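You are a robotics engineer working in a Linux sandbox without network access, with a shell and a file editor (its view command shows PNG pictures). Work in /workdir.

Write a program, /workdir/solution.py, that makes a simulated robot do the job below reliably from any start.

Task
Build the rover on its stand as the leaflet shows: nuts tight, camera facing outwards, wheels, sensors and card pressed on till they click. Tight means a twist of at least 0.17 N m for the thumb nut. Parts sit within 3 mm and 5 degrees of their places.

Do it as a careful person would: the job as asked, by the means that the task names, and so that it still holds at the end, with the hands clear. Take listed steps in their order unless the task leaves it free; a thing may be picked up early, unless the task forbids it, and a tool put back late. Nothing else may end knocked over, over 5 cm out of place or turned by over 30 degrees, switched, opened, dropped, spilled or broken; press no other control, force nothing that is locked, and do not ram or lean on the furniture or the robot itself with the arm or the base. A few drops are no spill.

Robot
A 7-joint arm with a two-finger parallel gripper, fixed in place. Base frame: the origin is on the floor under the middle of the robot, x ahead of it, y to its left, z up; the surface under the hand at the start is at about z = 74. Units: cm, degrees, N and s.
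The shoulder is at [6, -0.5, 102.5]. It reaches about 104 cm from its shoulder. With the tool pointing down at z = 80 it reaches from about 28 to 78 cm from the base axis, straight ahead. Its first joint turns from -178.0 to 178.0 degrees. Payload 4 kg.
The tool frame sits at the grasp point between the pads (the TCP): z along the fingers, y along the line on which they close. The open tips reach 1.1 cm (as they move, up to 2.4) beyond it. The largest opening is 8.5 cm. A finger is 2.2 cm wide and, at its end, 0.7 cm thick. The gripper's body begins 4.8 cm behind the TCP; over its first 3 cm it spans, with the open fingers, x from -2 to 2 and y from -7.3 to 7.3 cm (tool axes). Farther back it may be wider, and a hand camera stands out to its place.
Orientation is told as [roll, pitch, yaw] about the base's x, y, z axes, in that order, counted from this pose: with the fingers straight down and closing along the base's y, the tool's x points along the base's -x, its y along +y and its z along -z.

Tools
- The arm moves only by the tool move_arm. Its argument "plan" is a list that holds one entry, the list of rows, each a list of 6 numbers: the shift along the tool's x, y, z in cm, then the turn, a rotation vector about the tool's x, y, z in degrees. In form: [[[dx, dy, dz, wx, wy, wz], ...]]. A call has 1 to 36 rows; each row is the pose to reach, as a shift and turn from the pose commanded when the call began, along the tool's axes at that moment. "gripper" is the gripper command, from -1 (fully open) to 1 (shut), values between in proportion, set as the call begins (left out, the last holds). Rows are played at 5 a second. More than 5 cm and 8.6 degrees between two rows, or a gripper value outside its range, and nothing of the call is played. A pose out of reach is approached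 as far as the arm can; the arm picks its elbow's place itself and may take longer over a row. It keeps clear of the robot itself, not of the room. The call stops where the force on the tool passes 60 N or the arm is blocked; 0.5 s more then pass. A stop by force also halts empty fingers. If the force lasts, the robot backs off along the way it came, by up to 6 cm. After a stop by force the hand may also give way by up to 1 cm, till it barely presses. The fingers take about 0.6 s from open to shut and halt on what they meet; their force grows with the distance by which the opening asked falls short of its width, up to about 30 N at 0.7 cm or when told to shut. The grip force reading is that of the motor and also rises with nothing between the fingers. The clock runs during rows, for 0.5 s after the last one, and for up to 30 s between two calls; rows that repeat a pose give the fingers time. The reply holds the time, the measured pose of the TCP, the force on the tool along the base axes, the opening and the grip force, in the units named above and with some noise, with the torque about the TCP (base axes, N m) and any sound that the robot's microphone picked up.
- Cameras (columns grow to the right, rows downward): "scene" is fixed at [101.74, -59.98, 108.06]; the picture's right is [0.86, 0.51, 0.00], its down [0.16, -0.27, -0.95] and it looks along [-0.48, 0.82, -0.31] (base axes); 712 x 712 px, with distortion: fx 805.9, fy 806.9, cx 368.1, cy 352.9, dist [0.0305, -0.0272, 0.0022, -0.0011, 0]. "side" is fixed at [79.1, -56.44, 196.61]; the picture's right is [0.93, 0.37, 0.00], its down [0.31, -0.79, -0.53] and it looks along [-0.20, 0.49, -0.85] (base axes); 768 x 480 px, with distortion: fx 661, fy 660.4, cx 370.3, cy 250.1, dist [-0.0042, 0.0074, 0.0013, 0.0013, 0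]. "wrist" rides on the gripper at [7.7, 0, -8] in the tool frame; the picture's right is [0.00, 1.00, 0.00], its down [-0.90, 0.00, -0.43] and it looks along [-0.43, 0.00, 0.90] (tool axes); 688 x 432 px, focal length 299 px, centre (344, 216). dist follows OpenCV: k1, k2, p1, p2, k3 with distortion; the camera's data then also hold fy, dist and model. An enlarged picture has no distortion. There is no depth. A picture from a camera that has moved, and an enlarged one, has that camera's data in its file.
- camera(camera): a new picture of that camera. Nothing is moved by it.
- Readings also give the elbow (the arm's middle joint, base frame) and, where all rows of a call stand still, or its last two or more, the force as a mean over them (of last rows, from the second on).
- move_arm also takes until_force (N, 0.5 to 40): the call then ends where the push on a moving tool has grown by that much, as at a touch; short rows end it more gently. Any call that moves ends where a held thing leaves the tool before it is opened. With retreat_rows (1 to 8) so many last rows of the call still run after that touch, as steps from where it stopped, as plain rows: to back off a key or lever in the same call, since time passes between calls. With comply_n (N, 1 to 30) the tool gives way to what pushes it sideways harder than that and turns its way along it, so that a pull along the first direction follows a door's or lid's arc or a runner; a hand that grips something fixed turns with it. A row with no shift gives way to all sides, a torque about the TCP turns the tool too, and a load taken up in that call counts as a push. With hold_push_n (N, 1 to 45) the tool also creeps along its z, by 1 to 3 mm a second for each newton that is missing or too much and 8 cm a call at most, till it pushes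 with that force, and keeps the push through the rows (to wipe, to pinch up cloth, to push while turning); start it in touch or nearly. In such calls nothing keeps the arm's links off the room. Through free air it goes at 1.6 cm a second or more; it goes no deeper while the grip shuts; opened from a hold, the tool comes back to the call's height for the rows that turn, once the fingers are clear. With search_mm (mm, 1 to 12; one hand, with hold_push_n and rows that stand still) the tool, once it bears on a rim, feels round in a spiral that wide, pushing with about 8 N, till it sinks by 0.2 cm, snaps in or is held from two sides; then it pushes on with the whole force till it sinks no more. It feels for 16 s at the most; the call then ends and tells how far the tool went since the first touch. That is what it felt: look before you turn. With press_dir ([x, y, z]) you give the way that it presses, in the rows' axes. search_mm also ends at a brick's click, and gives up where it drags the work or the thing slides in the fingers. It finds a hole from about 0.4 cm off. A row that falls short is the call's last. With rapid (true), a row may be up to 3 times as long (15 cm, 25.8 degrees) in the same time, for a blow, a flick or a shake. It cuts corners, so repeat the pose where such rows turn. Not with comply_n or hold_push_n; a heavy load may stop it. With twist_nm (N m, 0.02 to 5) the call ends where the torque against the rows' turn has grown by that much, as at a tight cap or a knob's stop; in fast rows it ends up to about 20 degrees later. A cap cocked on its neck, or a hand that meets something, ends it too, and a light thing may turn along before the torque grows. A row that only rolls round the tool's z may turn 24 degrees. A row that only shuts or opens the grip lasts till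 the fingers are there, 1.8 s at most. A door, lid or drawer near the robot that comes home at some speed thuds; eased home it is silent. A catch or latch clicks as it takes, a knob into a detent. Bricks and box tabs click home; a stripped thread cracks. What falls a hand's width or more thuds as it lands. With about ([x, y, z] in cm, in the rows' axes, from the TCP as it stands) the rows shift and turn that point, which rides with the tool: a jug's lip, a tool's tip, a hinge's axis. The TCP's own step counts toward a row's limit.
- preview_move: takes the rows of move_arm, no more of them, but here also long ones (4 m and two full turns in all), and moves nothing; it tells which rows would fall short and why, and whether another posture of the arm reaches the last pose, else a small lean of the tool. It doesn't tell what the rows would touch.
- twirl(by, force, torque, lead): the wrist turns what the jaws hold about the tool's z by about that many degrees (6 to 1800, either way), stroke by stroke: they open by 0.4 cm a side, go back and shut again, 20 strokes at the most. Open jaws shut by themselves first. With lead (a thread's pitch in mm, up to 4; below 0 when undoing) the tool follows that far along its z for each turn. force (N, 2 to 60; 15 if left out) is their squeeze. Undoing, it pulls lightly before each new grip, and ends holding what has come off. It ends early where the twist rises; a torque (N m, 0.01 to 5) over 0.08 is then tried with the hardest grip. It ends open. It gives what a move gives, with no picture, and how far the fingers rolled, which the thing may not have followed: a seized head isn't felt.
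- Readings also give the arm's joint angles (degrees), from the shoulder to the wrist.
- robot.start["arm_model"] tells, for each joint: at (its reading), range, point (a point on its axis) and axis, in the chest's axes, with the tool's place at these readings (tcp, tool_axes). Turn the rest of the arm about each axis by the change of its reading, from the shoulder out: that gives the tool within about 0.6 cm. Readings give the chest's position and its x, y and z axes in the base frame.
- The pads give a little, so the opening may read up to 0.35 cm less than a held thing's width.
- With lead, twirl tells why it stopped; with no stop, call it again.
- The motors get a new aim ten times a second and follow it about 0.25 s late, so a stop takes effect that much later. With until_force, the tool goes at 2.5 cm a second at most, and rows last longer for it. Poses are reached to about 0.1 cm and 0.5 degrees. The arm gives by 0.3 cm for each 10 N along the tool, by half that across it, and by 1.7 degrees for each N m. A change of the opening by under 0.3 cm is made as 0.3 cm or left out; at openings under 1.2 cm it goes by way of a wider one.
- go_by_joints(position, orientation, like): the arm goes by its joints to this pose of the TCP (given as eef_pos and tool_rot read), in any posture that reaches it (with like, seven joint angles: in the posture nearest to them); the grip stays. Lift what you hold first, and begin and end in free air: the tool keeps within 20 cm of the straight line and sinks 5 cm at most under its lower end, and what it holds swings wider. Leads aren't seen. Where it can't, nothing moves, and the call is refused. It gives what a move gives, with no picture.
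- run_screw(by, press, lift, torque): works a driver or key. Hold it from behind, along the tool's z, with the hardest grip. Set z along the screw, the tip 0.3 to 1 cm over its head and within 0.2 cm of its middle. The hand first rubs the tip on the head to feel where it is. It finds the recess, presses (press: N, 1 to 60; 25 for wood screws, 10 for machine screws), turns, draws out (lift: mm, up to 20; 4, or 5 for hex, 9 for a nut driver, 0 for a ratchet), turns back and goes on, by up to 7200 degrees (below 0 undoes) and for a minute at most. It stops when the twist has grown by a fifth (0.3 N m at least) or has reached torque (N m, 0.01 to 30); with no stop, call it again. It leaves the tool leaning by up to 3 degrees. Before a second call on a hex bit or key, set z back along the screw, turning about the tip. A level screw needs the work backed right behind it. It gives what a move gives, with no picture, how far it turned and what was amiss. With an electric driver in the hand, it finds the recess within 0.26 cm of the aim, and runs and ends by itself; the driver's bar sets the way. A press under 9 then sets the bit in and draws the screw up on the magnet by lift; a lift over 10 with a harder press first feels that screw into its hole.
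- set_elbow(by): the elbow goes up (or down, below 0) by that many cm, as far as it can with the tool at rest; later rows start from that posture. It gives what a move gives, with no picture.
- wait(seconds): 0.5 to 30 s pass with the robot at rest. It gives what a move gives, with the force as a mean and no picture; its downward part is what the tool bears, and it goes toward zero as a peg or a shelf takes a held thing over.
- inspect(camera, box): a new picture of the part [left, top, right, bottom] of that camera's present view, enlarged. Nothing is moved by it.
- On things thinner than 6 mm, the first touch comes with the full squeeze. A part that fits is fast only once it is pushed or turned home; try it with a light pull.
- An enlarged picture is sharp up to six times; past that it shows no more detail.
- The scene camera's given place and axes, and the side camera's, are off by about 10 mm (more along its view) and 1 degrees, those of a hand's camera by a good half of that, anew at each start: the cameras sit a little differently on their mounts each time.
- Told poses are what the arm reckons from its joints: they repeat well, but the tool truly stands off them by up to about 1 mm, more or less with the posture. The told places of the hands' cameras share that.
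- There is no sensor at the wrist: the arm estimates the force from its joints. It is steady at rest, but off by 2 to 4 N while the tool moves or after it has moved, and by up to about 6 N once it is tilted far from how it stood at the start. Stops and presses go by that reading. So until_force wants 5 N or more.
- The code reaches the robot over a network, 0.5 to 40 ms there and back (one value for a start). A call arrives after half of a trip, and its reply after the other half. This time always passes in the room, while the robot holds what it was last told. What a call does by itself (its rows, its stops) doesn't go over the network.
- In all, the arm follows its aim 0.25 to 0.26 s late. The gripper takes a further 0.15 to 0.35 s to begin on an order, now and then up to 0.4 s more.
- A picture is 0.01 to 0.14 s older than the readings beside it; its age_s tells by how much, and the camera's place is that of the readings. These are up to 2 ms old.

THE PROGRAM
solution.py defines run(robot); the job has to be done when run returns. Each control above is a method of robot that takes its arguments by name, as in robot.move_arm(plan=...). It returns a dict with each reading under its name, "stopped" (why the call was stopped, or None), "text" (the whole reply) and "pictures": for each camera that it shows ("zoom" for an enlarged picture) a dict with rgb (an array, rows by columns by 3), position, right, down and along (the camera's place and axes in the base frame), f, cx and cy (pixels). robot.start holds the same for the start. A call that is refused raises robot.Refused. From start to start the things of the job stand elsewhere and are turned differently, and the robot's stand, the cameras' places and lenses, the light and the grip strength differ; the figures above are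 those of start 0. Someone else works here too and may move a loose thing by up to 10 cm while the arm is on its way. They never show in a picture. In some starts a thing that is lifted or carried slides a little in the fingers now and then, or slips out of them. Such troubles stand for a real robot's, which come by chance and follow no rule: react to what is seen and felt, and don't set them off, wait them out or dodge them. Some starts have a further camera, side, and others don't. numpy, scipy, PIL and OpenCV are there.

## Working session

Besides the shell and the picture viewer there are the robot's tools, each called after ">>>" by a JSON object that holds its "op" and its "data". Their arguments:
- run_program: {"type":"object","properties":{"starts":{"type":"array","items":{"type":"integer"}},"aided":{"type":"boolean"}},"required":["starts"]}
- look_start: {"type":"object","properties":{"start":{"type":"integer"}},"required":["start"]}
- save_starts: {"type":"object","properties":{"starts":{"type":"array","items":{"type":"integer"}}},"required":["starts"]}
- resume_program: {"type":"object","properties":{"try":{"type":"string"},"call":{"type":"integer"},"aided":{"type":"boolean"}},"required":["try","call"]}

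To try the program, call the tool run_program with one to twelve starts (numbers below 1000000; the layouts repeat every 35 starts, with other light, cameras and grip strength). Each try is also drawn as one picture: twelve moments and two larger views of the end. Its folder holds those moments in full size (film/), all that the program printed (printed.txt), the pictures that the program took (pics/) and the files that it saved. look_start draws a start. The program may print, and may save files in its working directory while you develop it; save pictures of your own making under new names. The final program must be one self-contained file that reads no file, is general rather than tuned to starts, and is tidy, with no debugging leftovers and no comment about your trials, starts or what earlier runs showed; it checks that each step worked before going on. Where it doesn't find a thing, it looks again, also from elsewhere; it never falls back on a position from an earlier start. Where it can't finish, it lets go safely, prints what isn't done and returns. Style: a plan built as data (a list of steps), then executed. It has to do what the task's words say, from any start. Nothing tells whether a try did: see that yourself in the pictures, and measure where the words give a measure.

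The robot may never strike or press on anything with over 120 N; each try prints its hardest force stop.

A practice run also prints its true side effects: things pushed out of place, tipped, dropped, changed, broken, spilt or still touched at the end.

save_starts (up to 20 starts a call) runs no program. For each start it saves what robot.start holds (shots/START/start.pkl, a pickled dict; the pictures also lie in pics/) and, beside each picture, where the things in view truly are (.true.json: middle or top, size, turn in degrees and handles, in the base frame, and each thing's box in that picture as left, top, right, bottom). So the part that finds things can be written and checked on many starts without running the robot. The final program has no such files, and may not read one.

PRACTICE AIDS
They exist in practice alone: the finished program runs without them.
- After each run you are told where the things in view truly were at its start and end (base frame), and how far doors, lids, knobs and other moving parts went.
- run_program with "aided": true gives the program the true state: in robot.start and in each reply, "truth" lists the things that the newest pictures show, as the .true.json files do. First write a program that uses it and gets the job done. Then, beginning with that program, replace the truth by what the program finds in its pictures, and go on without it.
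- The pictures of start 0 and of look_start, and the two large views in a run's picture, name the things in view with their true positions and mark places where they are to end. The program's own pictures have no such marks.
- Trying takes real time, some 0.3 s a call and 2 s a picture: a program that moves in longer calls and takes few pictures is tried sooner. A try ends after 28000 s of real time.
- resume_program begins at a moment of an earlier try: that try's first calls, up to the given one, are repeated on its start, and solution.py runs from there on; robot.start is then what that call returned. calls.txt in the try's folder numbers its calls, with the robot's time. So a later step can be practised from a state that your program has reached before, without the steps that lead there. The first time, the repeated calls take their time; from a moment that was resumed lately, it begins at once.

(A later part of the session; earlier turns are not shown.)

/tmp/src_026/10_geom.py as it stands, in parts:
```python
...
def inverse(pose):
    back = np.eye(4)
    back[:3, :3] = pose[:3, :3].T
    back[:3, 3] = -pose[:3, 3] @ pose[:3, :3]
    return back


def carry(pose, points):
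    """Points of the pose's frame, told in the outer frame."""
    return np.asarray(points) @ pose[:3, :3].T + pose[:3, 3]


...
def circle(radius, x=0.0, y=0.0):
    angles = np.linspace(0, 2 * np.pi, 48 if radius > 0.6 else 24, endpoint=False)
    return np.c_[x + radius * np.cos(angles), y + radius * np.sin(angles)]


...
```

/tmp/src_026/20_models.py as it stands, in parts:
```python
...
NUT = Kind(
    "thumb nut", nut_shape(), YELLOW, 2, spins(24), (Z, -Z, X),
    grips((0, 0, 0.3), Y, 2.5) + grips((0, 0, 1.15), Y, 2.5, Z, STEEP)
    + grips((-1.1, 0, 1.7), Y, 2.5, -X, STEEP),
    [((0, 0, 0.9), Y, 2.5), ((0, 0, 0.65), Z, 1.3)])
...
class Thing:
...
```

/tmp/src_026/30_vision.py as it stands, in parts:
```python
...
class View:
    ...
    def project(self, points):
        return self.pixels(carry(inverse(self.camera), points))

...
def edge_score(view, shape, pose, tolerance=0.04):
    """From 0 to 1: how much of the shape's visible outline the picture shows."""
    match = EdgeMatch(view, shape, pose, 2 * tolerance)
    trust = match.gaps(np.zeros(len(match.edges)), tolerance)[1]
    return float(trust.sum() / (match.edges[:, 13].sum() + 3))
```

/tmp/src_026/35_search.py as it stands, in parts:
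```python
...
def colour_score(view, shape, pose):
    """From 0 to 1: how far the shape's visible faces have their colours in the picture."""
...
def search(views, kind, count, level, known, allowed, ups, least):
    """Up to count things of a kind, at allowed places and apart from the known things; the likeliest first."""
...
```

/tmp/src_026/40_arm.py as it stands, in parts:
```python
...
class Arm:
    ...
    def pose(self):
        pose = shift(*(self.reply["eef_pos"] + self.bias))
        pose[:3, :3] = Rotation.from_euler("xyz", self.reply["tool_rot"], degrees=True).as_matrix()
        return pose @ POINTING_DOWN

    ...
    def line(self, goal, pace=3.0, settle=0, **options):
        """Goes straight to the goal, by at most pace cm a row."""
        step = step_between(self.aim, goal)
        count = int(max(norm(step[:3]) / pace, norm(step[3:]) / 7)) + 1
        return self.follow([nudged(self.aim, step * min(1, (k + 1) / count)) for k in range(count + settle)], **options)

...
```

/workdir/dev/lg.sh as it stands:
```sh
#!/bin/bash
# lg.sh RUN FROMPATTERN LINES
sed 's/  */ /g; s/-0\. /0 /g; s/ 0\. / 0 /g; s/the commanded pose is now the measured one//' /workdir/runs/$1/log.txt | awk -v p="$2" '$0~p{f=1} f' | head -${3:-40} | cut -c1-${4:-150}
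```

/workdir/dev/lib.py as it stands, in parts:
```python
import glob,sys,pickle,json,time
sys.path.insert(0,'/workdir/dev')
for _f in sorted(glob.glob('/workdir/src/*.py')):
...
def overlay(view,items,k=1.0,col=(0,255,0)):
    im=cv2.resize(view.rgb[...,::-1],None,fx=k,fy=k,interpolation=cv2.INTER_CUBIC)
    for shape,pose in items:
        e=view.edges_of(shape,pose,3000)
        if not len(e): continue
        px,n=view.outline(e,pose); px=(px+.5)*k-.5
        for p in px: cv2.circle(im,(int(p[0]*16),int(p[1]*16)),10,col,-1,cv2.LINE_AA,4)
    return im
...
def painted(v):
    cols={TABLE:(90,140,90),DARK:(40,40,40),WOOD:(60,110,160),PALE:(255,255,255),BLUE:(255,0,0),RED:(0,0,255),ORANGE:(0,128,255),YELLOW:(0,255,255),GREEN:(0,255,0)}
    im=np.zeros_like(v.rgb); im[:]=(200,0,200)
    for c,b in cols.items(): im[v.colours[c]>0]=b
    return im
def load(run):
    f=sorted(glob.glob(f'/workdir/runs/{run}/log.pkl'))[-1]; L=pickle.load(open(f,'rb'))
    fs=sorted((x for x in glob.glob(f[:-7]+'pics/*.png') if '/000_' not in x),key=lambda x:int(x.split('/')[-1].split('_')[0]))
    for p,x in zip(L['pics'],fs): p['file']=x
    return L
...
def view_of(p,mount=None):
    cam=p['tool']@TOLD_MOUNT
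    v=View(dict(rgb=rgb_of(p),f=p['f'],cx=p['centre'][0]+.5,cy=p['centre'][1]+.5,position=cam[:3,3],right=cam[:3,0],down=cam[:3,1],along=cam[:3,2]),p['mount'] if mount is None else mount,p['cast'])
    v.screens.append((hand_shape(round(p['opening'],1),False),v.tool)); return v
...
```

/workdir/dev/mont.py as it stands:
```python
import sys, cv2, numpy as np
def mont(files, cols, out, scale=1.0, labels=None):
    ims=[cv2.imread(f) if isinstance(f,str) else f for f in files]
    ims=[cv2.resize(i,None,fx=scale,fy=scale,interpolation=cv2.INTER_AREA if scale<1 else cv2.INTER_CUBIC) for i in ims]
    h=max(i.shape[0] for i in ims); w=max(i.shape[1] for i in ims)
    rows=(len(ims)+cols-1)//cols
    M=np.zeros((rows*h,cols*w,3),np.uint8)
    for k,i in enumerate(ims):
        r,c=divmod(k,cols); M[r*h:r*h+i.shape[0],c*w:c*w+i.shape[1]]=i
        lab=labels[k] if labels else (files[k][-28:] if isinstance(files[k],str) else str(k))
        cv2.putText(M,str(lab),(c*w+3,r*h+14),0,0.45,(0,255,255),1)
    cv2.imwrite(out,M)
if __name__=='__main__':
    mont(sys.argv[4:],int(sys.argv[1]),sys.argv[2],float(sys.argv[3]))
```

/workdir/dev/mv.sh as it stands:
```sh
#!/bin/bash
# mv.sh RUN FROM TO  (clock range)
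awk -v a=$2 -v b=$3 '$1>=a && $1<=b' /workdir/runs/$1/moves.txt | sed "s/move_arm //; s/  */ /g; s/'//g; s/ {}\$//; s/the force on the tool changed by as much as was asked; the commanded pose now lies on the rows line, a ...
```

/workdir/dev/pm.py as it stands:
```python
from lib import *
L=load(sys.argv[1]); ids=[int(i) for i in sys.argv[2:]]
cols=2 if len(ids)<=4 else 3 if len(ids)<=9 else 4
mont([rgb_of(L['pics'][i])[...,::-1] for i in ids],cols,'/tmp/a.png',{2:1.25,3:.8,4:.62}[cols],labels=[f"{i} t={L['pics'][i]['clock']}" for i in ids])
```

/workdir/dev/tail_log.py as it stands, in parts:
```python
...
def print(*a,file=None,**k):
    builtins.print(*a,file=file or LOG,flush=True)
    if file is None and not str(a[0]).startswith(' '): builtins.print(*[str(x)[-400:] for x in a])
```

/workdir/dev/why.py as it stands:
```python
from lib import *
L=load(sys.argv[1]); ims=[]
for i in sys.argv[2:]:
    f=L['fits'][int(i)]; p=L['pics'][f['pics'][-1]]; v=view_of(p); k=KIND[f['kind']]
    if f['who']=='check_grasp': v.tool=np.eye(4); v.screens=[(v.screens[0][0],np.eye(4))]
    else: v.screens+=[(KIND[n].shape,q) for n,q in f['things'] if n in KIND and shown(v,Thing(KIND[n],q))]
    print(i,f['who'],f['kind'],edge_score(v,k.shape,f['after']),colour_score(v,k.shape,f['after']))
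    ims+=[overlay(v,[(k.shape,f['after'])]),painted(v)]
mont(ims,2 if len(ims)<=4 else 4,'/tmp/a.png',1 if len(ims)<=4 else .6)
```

```bash
cd /workdir; cat > /tmp/t1.py <<'E'
import sys; sys.path.insert(0,'/workdir/dev')
from lib import *
L=load('026_start119'); ims=[]
f=L['fits'][27]
for i in (31,33):
    v=view_of(L['pics'][i]); ims+=[overlay(v,[(NUT.shape,f['after'])]),painted(v)]
    t=Thing(NUT,f['after']); print(edge_score(v,NUT.shape,t.pose),colour_score(v,NUT.shape,t.pose), t.pose[:3,3])
mont(ims,2,'/tmp/a.png',1)
E
python /tmp/t1.py
```

```text
0.5749578372060432 0.3008919570043376 [37.242 18.018 74.038]
0.45356092814372695 0.3470962290873829 [37.242 18.018 74.038]
```

View /tmp/a.png

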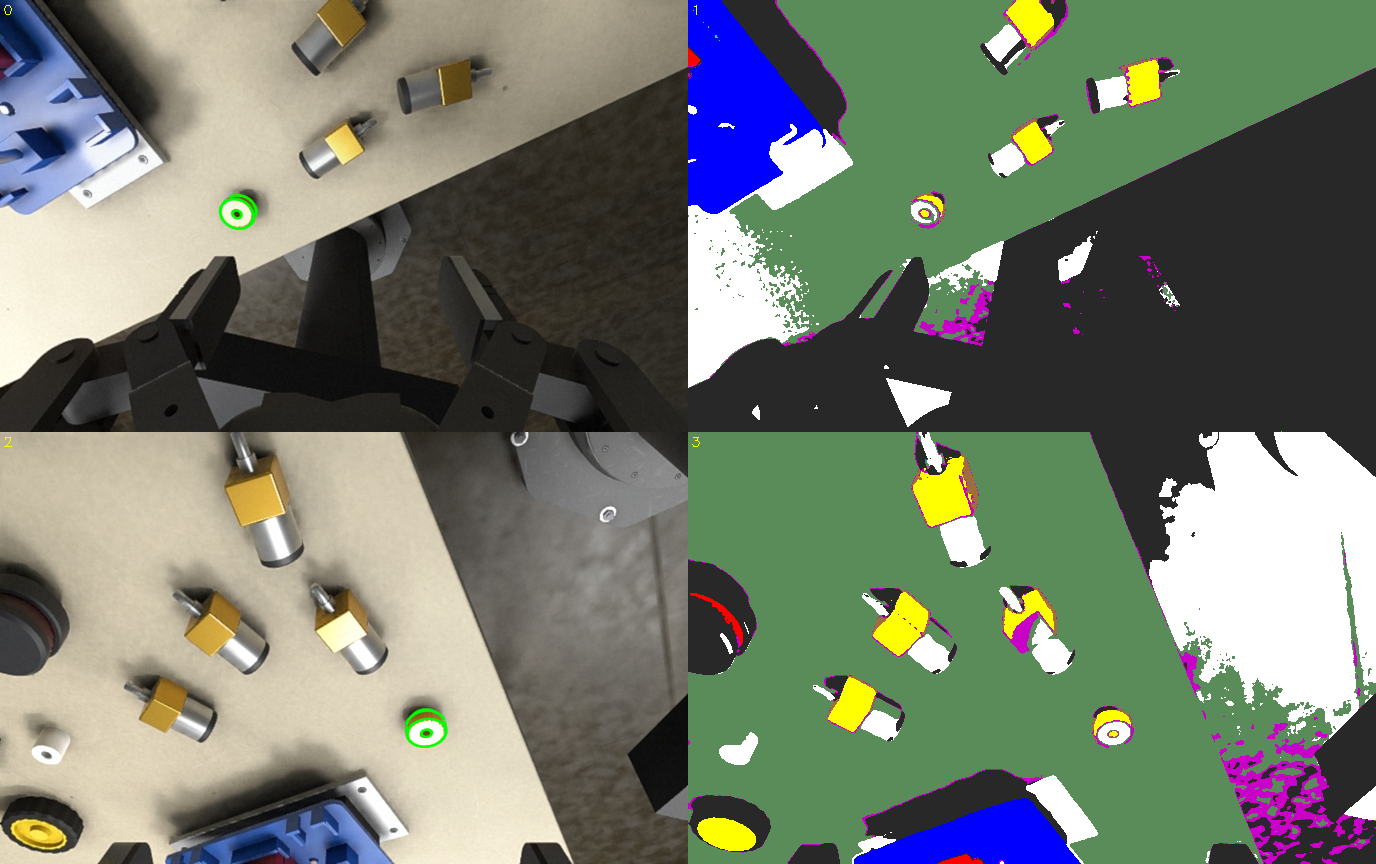

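```bash
cd /workdir; grep -n -v "^ " runs/026_start120/log.txt; bash dev/lg.sh 026_start120 "==" 50 230 | grep -v "push 6" | grep -v check_grasp; bash dev/lg.sh 026_start120 "== 13" 40 230 | grep -v "push 6" | grep -v check_grasp
```

```text
6:room: the arm did not arrive: stopped in row 15: the held thing left the tool; the commanded pose is now the measured one
13:room: the camera is not where it was
29:room: the camera is not where it was
157:chassis on the stand's pins: the fingers did not get hold of the chassis
291:card in its slot: there is no free way
295:card in its slot: there is no free way
299:card in its slot: there is no free way
303:card in its slot: there is no free way
307:card in its slot: there is no free way
311:card in its slot: there is no free way
315:The thumb nut may have left its place.
318:FAILED real 3004 cpu 182 MB 259
 == None survey 0.0
 [-0.169 0.009 0.164 -0.004 0.097 -0.625] 73.966 sta0.64 lea0.46 cha0.54 dec0.60 cla0.64 cla0.63 bat0.49 whe0.57 whe0.56 whe0.56 whe0.55 woo0.67 car0.58 mot0.43 mot0.42 mot0.38 mot0.36 lid0.50 thu0.57 thu0.56 cam0.43 spa0.72 spa0.
 == None room 52.7
 [4] examine spacer p16 0.74 [ 0 -0.01 0 0 0 0 ]
 [5] grasp spacer p17 0.75 [0 -0.01 0 0. 0 0. ]
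room: the arm did not arrive: stopped in row 15: the held thing left the tool; 
 recover 101.4
 study t 119.7 cpu 0.2 p 21
 add_tumbled [] t 119.7 cpu 2.4 p 21
 seek [] t 119.7 cpu 4.6 p 21
 [15] examine camera p23 0.44 [ 0.2 -0.2 0 0. 0 0.16]
 [16] grasp camera p24 0.21 [-0.19 0.2 0 0. 0 0.03]
room: the camera is not where it was
 recover 135.7
 seek [] t 135.7 cpu 0.0 p 24
 [22] review camera p25 0.00 [-0.24 -0.27 0 0. 0 2.96]
 seek [] t 148.0 cpu 3.5 p 26
 set_aside camera t 148.0 cpu 6.8 p 26
 [36] examine wheel p28 0.72 [-0.01 -0.01 0 0 0 0 ]
 [37] grasp wheel p29 0.66 [-0.01 -0.01 0 0 0 0 ]
 push 5 [-0.05 0.06 0.07] 
 put_down t 181.5 cpu 1.2 p 30
 set_aside wheel t 181.5 cpu 2.3 p 30
 [46] examine camera p32 0.34 [-0.1 0.11 0 0. 0 0.77]
 study t 198.2 cpu 0.2 p 35
 [47] examine camera p35 0.31 [ 0 -0.02 0 0 0 -0.66]
 [48] grasp camera p36 0.29 [-0.03 0.04 0 0. 0 -0.71]
room: the camera is not where it was
 recover 237.1
 seek [] t 237.1 cpu 0.0 p 36
 [56] examine camera p38 0.44 [-0.02 0.03 0 0 0 0.12]
 [57] grasp camera p39 0.30 [-0.2 0.21 0 0 0 -0.14]
 push 5 [0 0.05 0.06] 
 put_down t 269.9 cpu 0.3 p 40
 set_aside camera t 269.9 cpu 1.1 p 40
 [62] review thumb nut p41 0.24 [-0.09 -0.04 0 0 0 0 ]
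 [63] examine card p42 0.78 [0 0 0. 0 0 0.02]
 [64] grasp card p43 0.73 [-0.01 -0.02 0 0 0 0.04]
 push 5 [0 0.04 -0.02] 
 put_down t 296.7 cpu 0.3 p 44
 set_aside card t 296.7 cpu 0.9 p 44
 [70] examine card p46 0.80 [ 0.03 0 0. 0 0 0.06]
 [71] grasp card p47 0.65 [-0.02 -0.04 0 0. 0 -0.04]
 push 5 [ 0 0.01 -0.06] 
 put_down t 319.6 cpu 0.2 p 48
 set_aside card t 319.6 cpu 0.8 p 48
 == 13 camera in its socket, facing outwards 1490.8
 [314] examine camera p206 0.69 [ 0.02 -0.02 0 0 0 0.56]
 [315] grasp camera p207 0.66 [-0.01 -0.02 0 0 0 -0.09]
 [317] line_up deck p209 0.66 [-0.13 0.04 0 0 0 -0.39]
 push 12 [0.01 0 1.31] 
 push 20 [-0.02 -0.02 1.79] snap
 press True short 0.19 clicks 1 t 1543.2 lean 0
 [318] verify camera p210 0.73 [ 0.05 0.06 0 0 0 -1.11]
 == 14 card in its slot 1547.3
 [320] examine card p212 0.79 [ 0.04 -0.01 0 0 0 0.26]
card in its slot: there is no free way
 recover 1557.0
 seek [] t 1557.0 cpu 0.0 p 212
 [322] examine card p214 0.79 [ 0.04 -0.01 0 0 0 0.11]
card in its slot: there is no free way
 recover 1561.9
 seek [] t 1561.9 cpu 0.0 p 214
 [324] examine card p216 0.79 [ 0.04 0 0 0 0 0.09]
card in its slot: there is no free way
 recover 1566.7
 seek [] t 1566.7 cpu 0.0 p 216
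 [326] examine card p218 0.78 [ 0.04 -0.01 0 0 0 0.12]
card in its slot: there is no free way
 recover 1571.8
 seek [] t 1571.8 cpu 0.0 p 218
 [328] examine card p220 0.79 [ 0.04 0 0 0 0 0.16]
card in its slot: there is no free way
 recover 1576.9
 seek [] t 1576.9 cpu 0.0 p 220
 [330] examine card p222 0.78 [ 0.04 0 0 0 0 0.14]
card in its slot: there is no free way
 == None withdraw 1582.0
```

```bash
cd /workdir; grep -c "set_aside card" runs/026_start120/log.txt; bash dev/lg.sh 026_start120 "== 0 chassis" 14 200;  bash dev/mv.sh 026_start120 540 575 j | head -20; python dev/why.py 026_start120 46 48 57; cp /tmp/a.png /tmp/b.png; python dev/pm.py 026_start120 211 41 0 1
```

```text
19
 == 0 chassis on the stand's pins 640.2
 [201] examine chassis p118 0.71 [ 0 0. 0 0 0 0.02]
 [202] grasp chassis p119 0.62 [0 0 0 0 0 -0.01]
chassis on the stand's pins: the fingers did not get hold of the chassis
 recover 651.5
 seek [] t 651.5 cpu 0.0 p 119
 [212] examine chassis p121 0.70 [0 0 0. 0 0 0.02]
 [213] grasp chassis p122 0.62 [0 -0.01 0 0. 0 -0.03]
 [214] check_grasp chassis p123 0.59 [-0.01 0 0 0.04 0 0.1 ]
 [215] line_up stand p124 0.66 [-0.01 0 0 0 0 -0.04]
 push 6 [-0.02 0.04 0.17] 
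 lay True short 0.07 clicks 0 t 677.3 lean 0
 [216] verify chassis p125 0.60 [0.02 0.04 0 0. 0 0.29]
 == 1 battery in its bay 682.8
540.2 travel {plan: 2} err [ 0.03 0.01 0.07 0. -0. -0.19] F [-1.3, -2.0, -1.4] w 4.4 32.7 j [36, 51, 16, 79, -16, 52, -16]
541.4 put_down {plan: 3} err [ 0.01 -0.02 -0.03 -0.01 0.01 -0.31] F [2.0, -2.9, 4.8] w 4.4 32.1 j [36, 53, 16, 79, -16, 50, -16]
542.7 push {plan: 4, until_force: 5} err [ 0.02 -0.01 0.03 -0.01 0.01 -0.31] F [-1.1, -1.6, 2.3] w 4.4 32.3 j [36, 53, 16, 79, -16, 50, -16]
544.2 grip {plan: 3, gripper: -0.25} err [ 0.03 -0. 0.03 -0.01 0.01 -0.31] F [-1.2, -1.4, 2.4] w 5.37 0.0 j [36, 53, 16, 79, -16, 50, -16]
545.7 lift_off {plan: 5} err [-0.04 0.02 0.04 -0.01 0.01 -0.31] F [0.4, -1.1, 0.7] w 5.37 0.1 j [36, 50, 16, 78, -15, 53, -16]
548.0 travel {plan: 5} err [-0.02 -0. -0.04 0.09 -0.18 0.06] F [0.2, -2.6, -0.1] w 5.37 0.0 j [32, 42, 10, 81, -8, 57, 6]
549.5 grip {plan: 3, gripper: -1.0} err [-0.03 -0.01 0.01 0.09 -0.18 0.06] F [0.1, -1.8, 0.3] w 8.51 0.0 j [32, 42, 10, 81, -8, 57, 6]
551.5 grip {plan: 3, gripper: -0.22} err [-0.03 -0.01 0.01 0.09 -0.18 0.06] F [0.0, -1.8, 0.5] w 5.25 0.1 j [32, 42, 10, 81, -8, 57, 6]
553.0 travel {plan: 5} err [ 0. 0. 0.01 -0. -0.2 -0.08] F [0.5, -1.5, 1.5] w 5.25 0.0 j [36, 51, 17, 79, -16, 52, -16]
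553.9 grasp {plan: 1} err [-0.02 -0. -0.05 -0. -0.1 -0.09] F [-0.3, -3.2, 2.3] w 5.25 0.0 j [36, 52, 16, 79, -16, 52, -16]
555.4 grasp {plan: 5, until_force: 6} err [ 0.03 -0.01 0.04 -0. -0.2 -0.09] F [-0.3, -1.2, 3.3] w 5.25 0.0 j [36, 53, 16, 79, -16, 50, -15]
557.1 grip {plan: 3, gripper: 0.22} err [-0.01 -0.02 0.02 -0. -0.2 -0.09] F [0.0, -2.0, 2.7] w 4.4 32.5 j [36, 53, 16, 79, -17, 50, -15]
558.2 pick {plan: 3} err [ 0.05 -0.01 0.03 -0. -0.2 -0.09] F [0.5, -2.2, 0.7] w 4.4 32.3 j [36, 52, 16, 79, -16, 52, -16]
559.2 travel {plan: 2} err [ 0.03 -0.01 -0.01 0. -0. -0.11] F [-0.6, -1.3, 0.0] w 4.4 32.5 j [36, 51, 16, 79, -16, 52, -16]
560.6 put_down {plan: 4} err [ 0.02 -0.04 0.03 -0. 0.01 -0.3 ] F [0.7, -1.8, 3.3] w 4.4 32.9 j [36, 53, 16, 79, -16, 50, -16]
561.9 push {plan: 4, until_force: 5} err [-0.02 0.02 0.03 -0. 0.01 -0.3 ] F [0.9, -1.6, 3.7] w 4.4 32.0 j [36, 53, 16, 79, -16, 50, -16]
563.4 grip {plan: 3, gripper: -0.25} err [-0.03 0.02 0.04 -0. 0.01 -0.3 ] F [1.1, -1.6, 3.1] w 5.37 0.0 j [36, 53, 16, 79, -16, 50, -16]
564.9 lift_off {plan: 5} err [-0.03 -0.05 -0. -0. 0.01 -0.3 ] F [-1.0, -1.2, 0.0] w 5.37 0.0 j [36, 50, 16, 78, -16, 53, -16]
567.1 travel {plan: 5} err [-0.05 -0.04 0.01 0.05 -0.09 0.06] F [-0.3, -2.4, 1.2] w 5.37 0.0 j [32, 42, 10, 81, -8, 57, 6]
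568.8 grip {plan: 3, gripper: -1.0} err [-0.05 -0.03 0.02 0.05 -0.09 -0.04] F [-0.4, -2.4, 1.2] w 8.51 0.2 j [32, 42, 10, 81, -8, 57, 6]
46 examine camera 0.3627677582575569 0.9522017060245425
48 grasp camera 0.40423821721735825 0.31505020040001996
57 grasp camera 0.6273691919582196 0.33344138742697893
```

View /tmp/b.png

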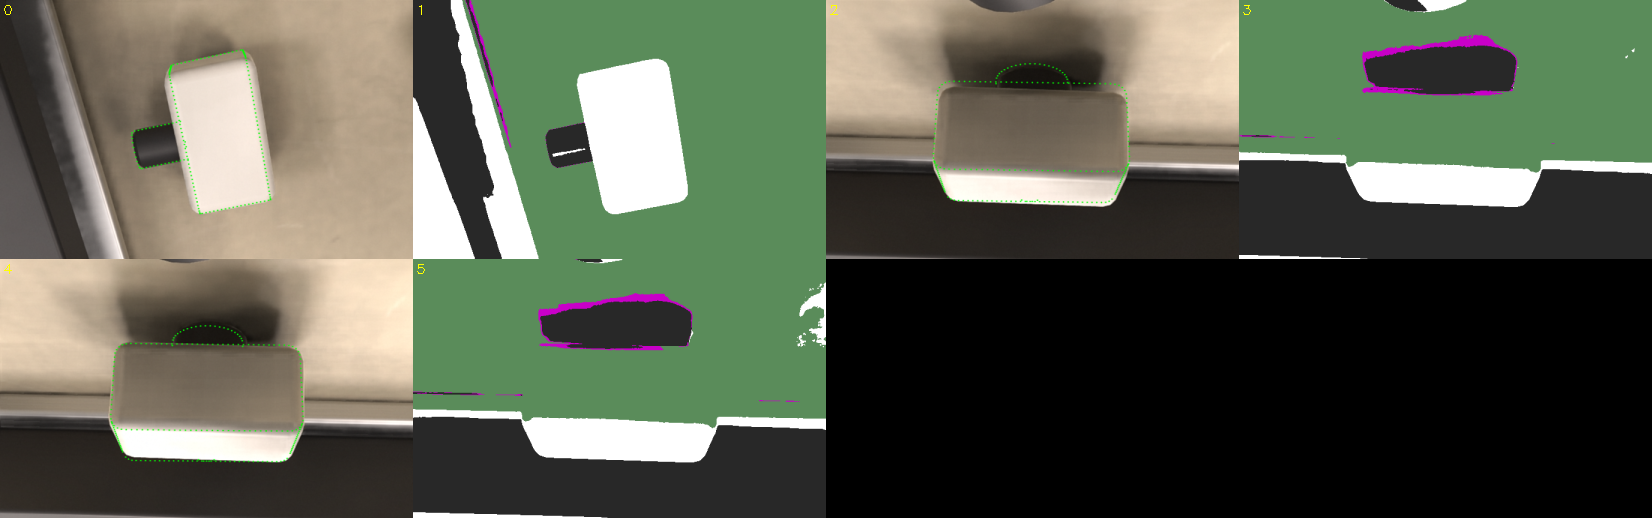

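View /tmp/a.png

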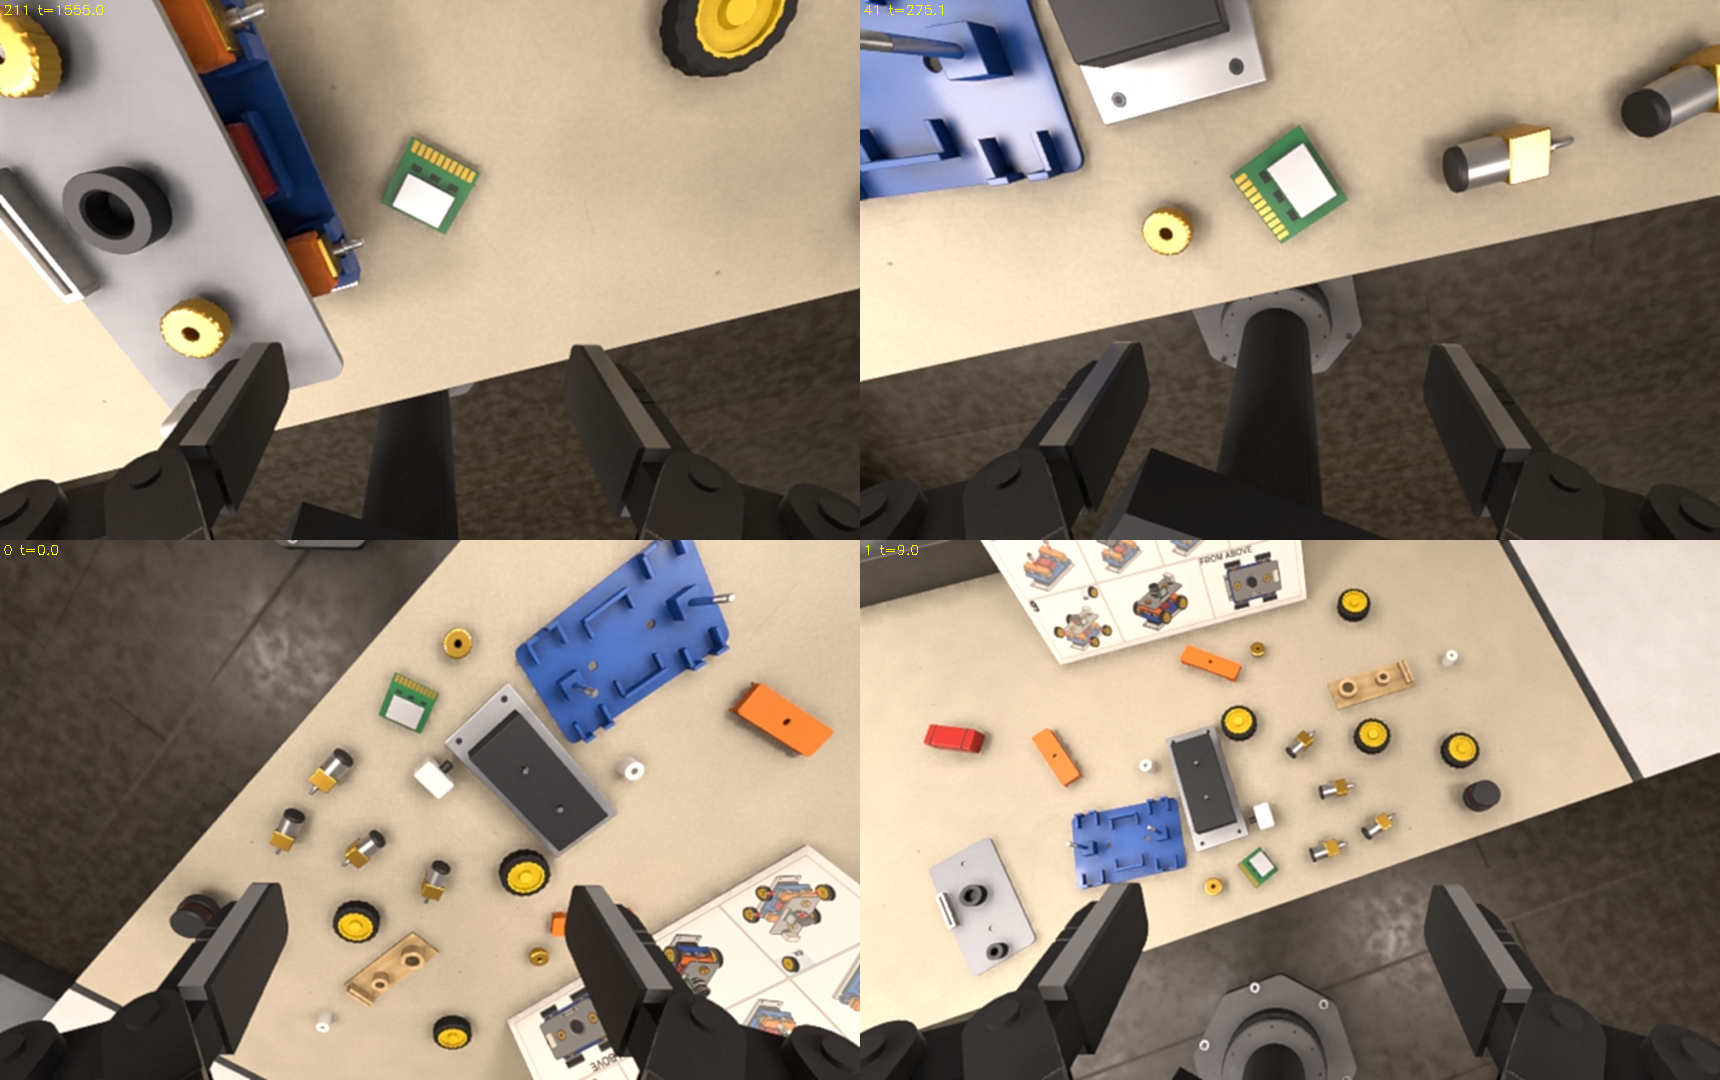

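```bash
cd /workdir; grep -n -v "^ " runs/026_start1004/log.txt; bash dev/lg.sh 026_start1004 "==" 30 260 | grep -v "push 6" | grep -v check_grasp; cat > /tmp/t1.py <<'E'
import sys; sys.path.insert(0,'/workdir/dev')
from lib import *
L=load('026_start1004'); ims=[]
print(L['table'][:4,:2],L['cast'])
for i in (1,9,11,13):
    v=view_of(L['pics'][i]); im=v.rgb[...,::-1].copy()
    c=L['table'][:4].copy(); c[:,2]=74
    for a,b in zip(c,np.roll(c,1,0)):
        P=np.linspace(a,b,200); P=P[carry(inverse(v.camera),P)[:,2]>1]
        for p in v.project(P): cv2.circle(im,(int(p[0]),int(p[1])),1,(0,0,255),-1)
    ims+=[im,painted(v)]
mont(ims,4,'/tmp/a.png',.65)
E
python /tmp/t1.py
```

```text
110:motor in its pocket: the motor could not be taken up
153:motor in its pocket: the motor could not be taken up
196:motor in its pocket: the motor could not be taken up
239:motor in its pocket: the motor could not be taken up
282:motor in its pocket: the motor could not be taken up
325:motor in its pocket: the motor could not be taken up
329:FAILED real 2133 cpu 340 MB 282
 == None survey 0.0
 [-0.165 0.456 1.297 -0.408 -0.055 -0.3 ] 74.034 sta0.47 lea0.39 cha0.48 dec0.60 cla0.74 cla0.63 bat0.57 whe0.52 whe0.50 whe0.47 whe0.45 woo0.56 car0.47 mot0.35 mot0.34 lid0.47 thu0.58 thu0.31 cam0.67 spa0.69 spa0.47 mot0.39 mot0.31
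 == None room 100.3
 [6] examine spacer p24 0.71 [ 0.01 0 0 0. 0 0 ]
 [7] grasp spacer p25 0.60 [0 -0.03 0 0. 0 0 ]
 push 5 [-0.03 0.02 -0.01] 
 put_down t 130.8 cpu 1.1 p 26
 set_aside spacer t 130.8 cpu 2.2 p 26
 [13] review spacer p27 0.06 [-0.04 -0.02 0 0 0 0. ]
 [22] review thumb nut p28 0.13 [-0.09 0.02 0 0 0. 0 ]
 [24] review motor p28 0.23 [ 0.11 -0.07 0 0 0 -0.31]
 [25] review motor p28 0.23 [ 0.03 -0.01 0 0 0 1.16]
 study t 152.0 cpu 0.2 p 31
 add_tumbled ['spacer'] t 152.0 cpu 7.2 p 31
 study t 181.8 cpu 0.2 p 35
 add_tumbled ['spacer'] t 181.8 cpu 6.2 p 35
 add_tumbled [] t 206.7 cpu 0.0 p 42
 seek [] t 206.7 cpu 21.9 p 42
 set_aside wheel t 206.7 cpu 23.1 p 42
 [40] examine wheel p44 0.67 [-0.01 -0.01 0 0 0 0 ]
 [41] grasp wheel p45 0.60 [ 0.03 0.03 0.11 -0.35 -1.2 0 ]
 push 5 [-0.02 -0.02 0.03] 
 put_down t 237.7 cpu 1.1 p 46
 set_aside wheel t 237.7 cpu 2.3 p 46
 [48] examine clamp p48 0.78 [-0.04 -0.02 0 0 0 0.02]
 [49] grasp clamp p49 0.69 [ 0 0.01 0 0. 0 -0.04]
 push 5 [0.04 0 0.07] 
[[-25.575  62.676]
 [ 61.13  -29.902]
 [121.773  26.894]
 [ 35.067 119.472]] (0.22695112228393555, 0.04819965362548828)
```

View /tmp/a.png

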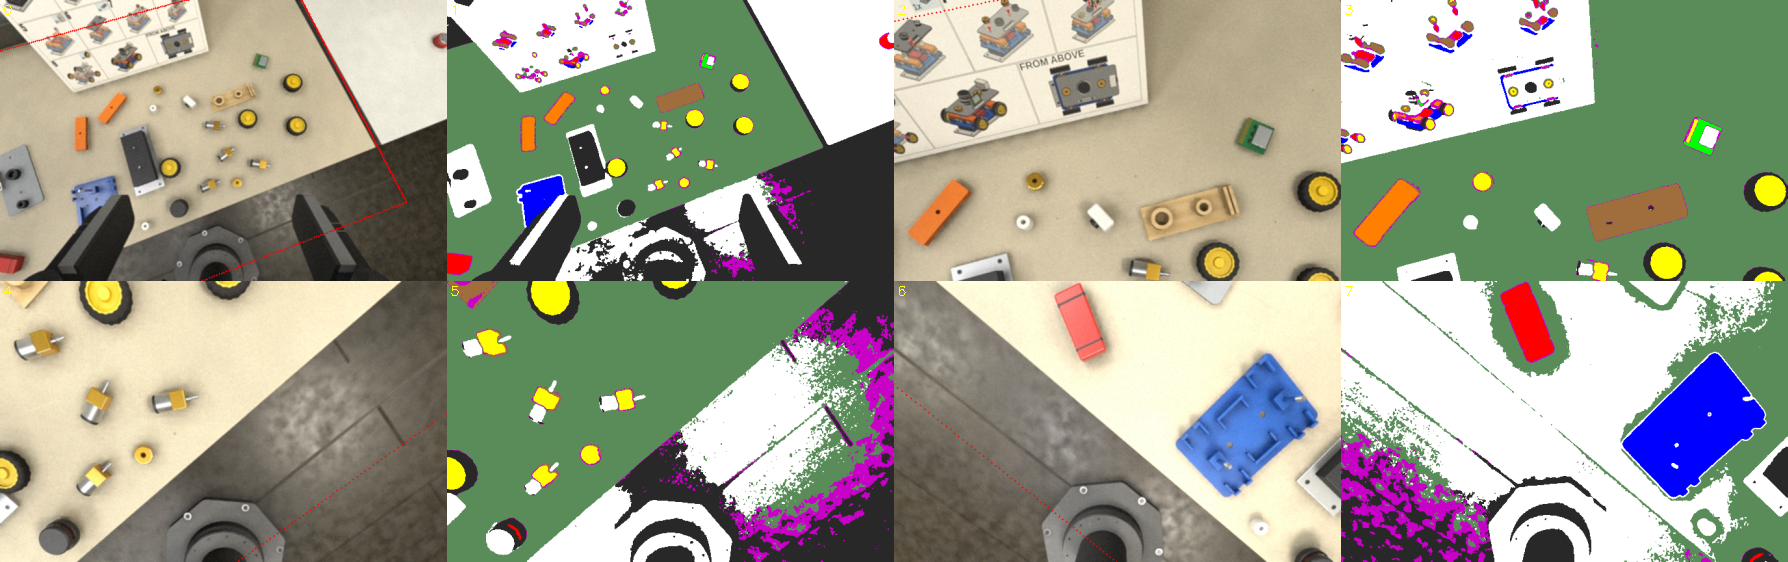

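```bash
cd /workdir; cat > /tmp/t2.py <<'E'
import re,glob,numpy as np,matplotlib
E
cat > /tmp/t2.py <<'E'
import re,glob,numpy as np,cv2
ims=[]
for f in sorted(glob.glob('/workdir/runs/026_*/moves.txt')):
    T=[];J=[]
    for l in open(f):
        m=re.search(r' j \[([^]]*)\]',l)
        if m: T.append(float(l.split()[0])); J.append([float(x) for x in m.group(1).split(',')])
    T=np.array(T);J=np.array(J)
    im=np.full((260,800,3),255,np.uint8)
    for y in (-180,-90,0,90,180): cv2.line(im,(0,int(130-y*.7)),(800,int(130-y*.7)),(200,200,200))
    for k,c in ((2,(0,0,255)),(4,(0,160,0)),(5,(255,0,0))):
        cv2.polylines(im,[np.c_[T/2.2,130-J[:,k]*.7].astype(np.int32)],False,c)
    cv2.putText(im,f.split('/')[-2]+' j3 red j5 green j6 blue',(5,15),0,.5,(0,0,0)); ims.append(im)
cv2.imwrite('/tmp/a.png',np.vstack([np.hstack(ims[i:i+2]) for i in range(0,10,2)]))
E
python /tmp/t2.py; python - <<'E'
import pickle
s=pickle.load(open('/workdir/shots/0/start.pkl','rb'))
print(s['arm_model']); print([k for k in s])
E
```

```text
{'at': [-0.92, 30.34, -40.11, 80.82, 19.61, 75.9, 139.92], 'range': [[-175.0, 175.0], [-126.0, 126.0], [-175.0, 175.0], [2.0, 145.0], [-175.0, 175.0], [-117.0, 117.0], [-175.0, 175.0]], 'point': [[6.0, 0.0, -12.84], [5.99, -0.54, 0.0], [16.61, -1.35, 18.16], [26.89, -1.02, 36.52], [42.01, 12.48, 31.65], [49.86, 19.11, 29.07], [49.85, 19.12, 12.32]], 'axis': [[0.0, 0.0, 1.0], [0.0161, 0.9999, 0.0], [-0.5051, 0.0081, -0.863], [-0.5437, 0.7736, 0.3255], [-0.7423, -0.6242, 0.2437], [-0.6436, 0.7654, 0.0], [0.0, 0.0, 1.0]], 'slides': [False, False, False, False, False, False, False], 'tcp': [49.85, 19.12, -1.88], 'tool_axes': [[-1.0, 0.0004, 0.0], [0.0004, 1.0, 0.0], [0.0, 0.0, -1.0]]}
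['stopped', 'text', 'clock', 'eef_pos', 'tool_rot', 'contact_force', 'ft_torque', 'grip_width', 'finger_force', 'joint angles', 'elbow', 'chest position', 'chest axes', 'pictures', 'arm_model']
```

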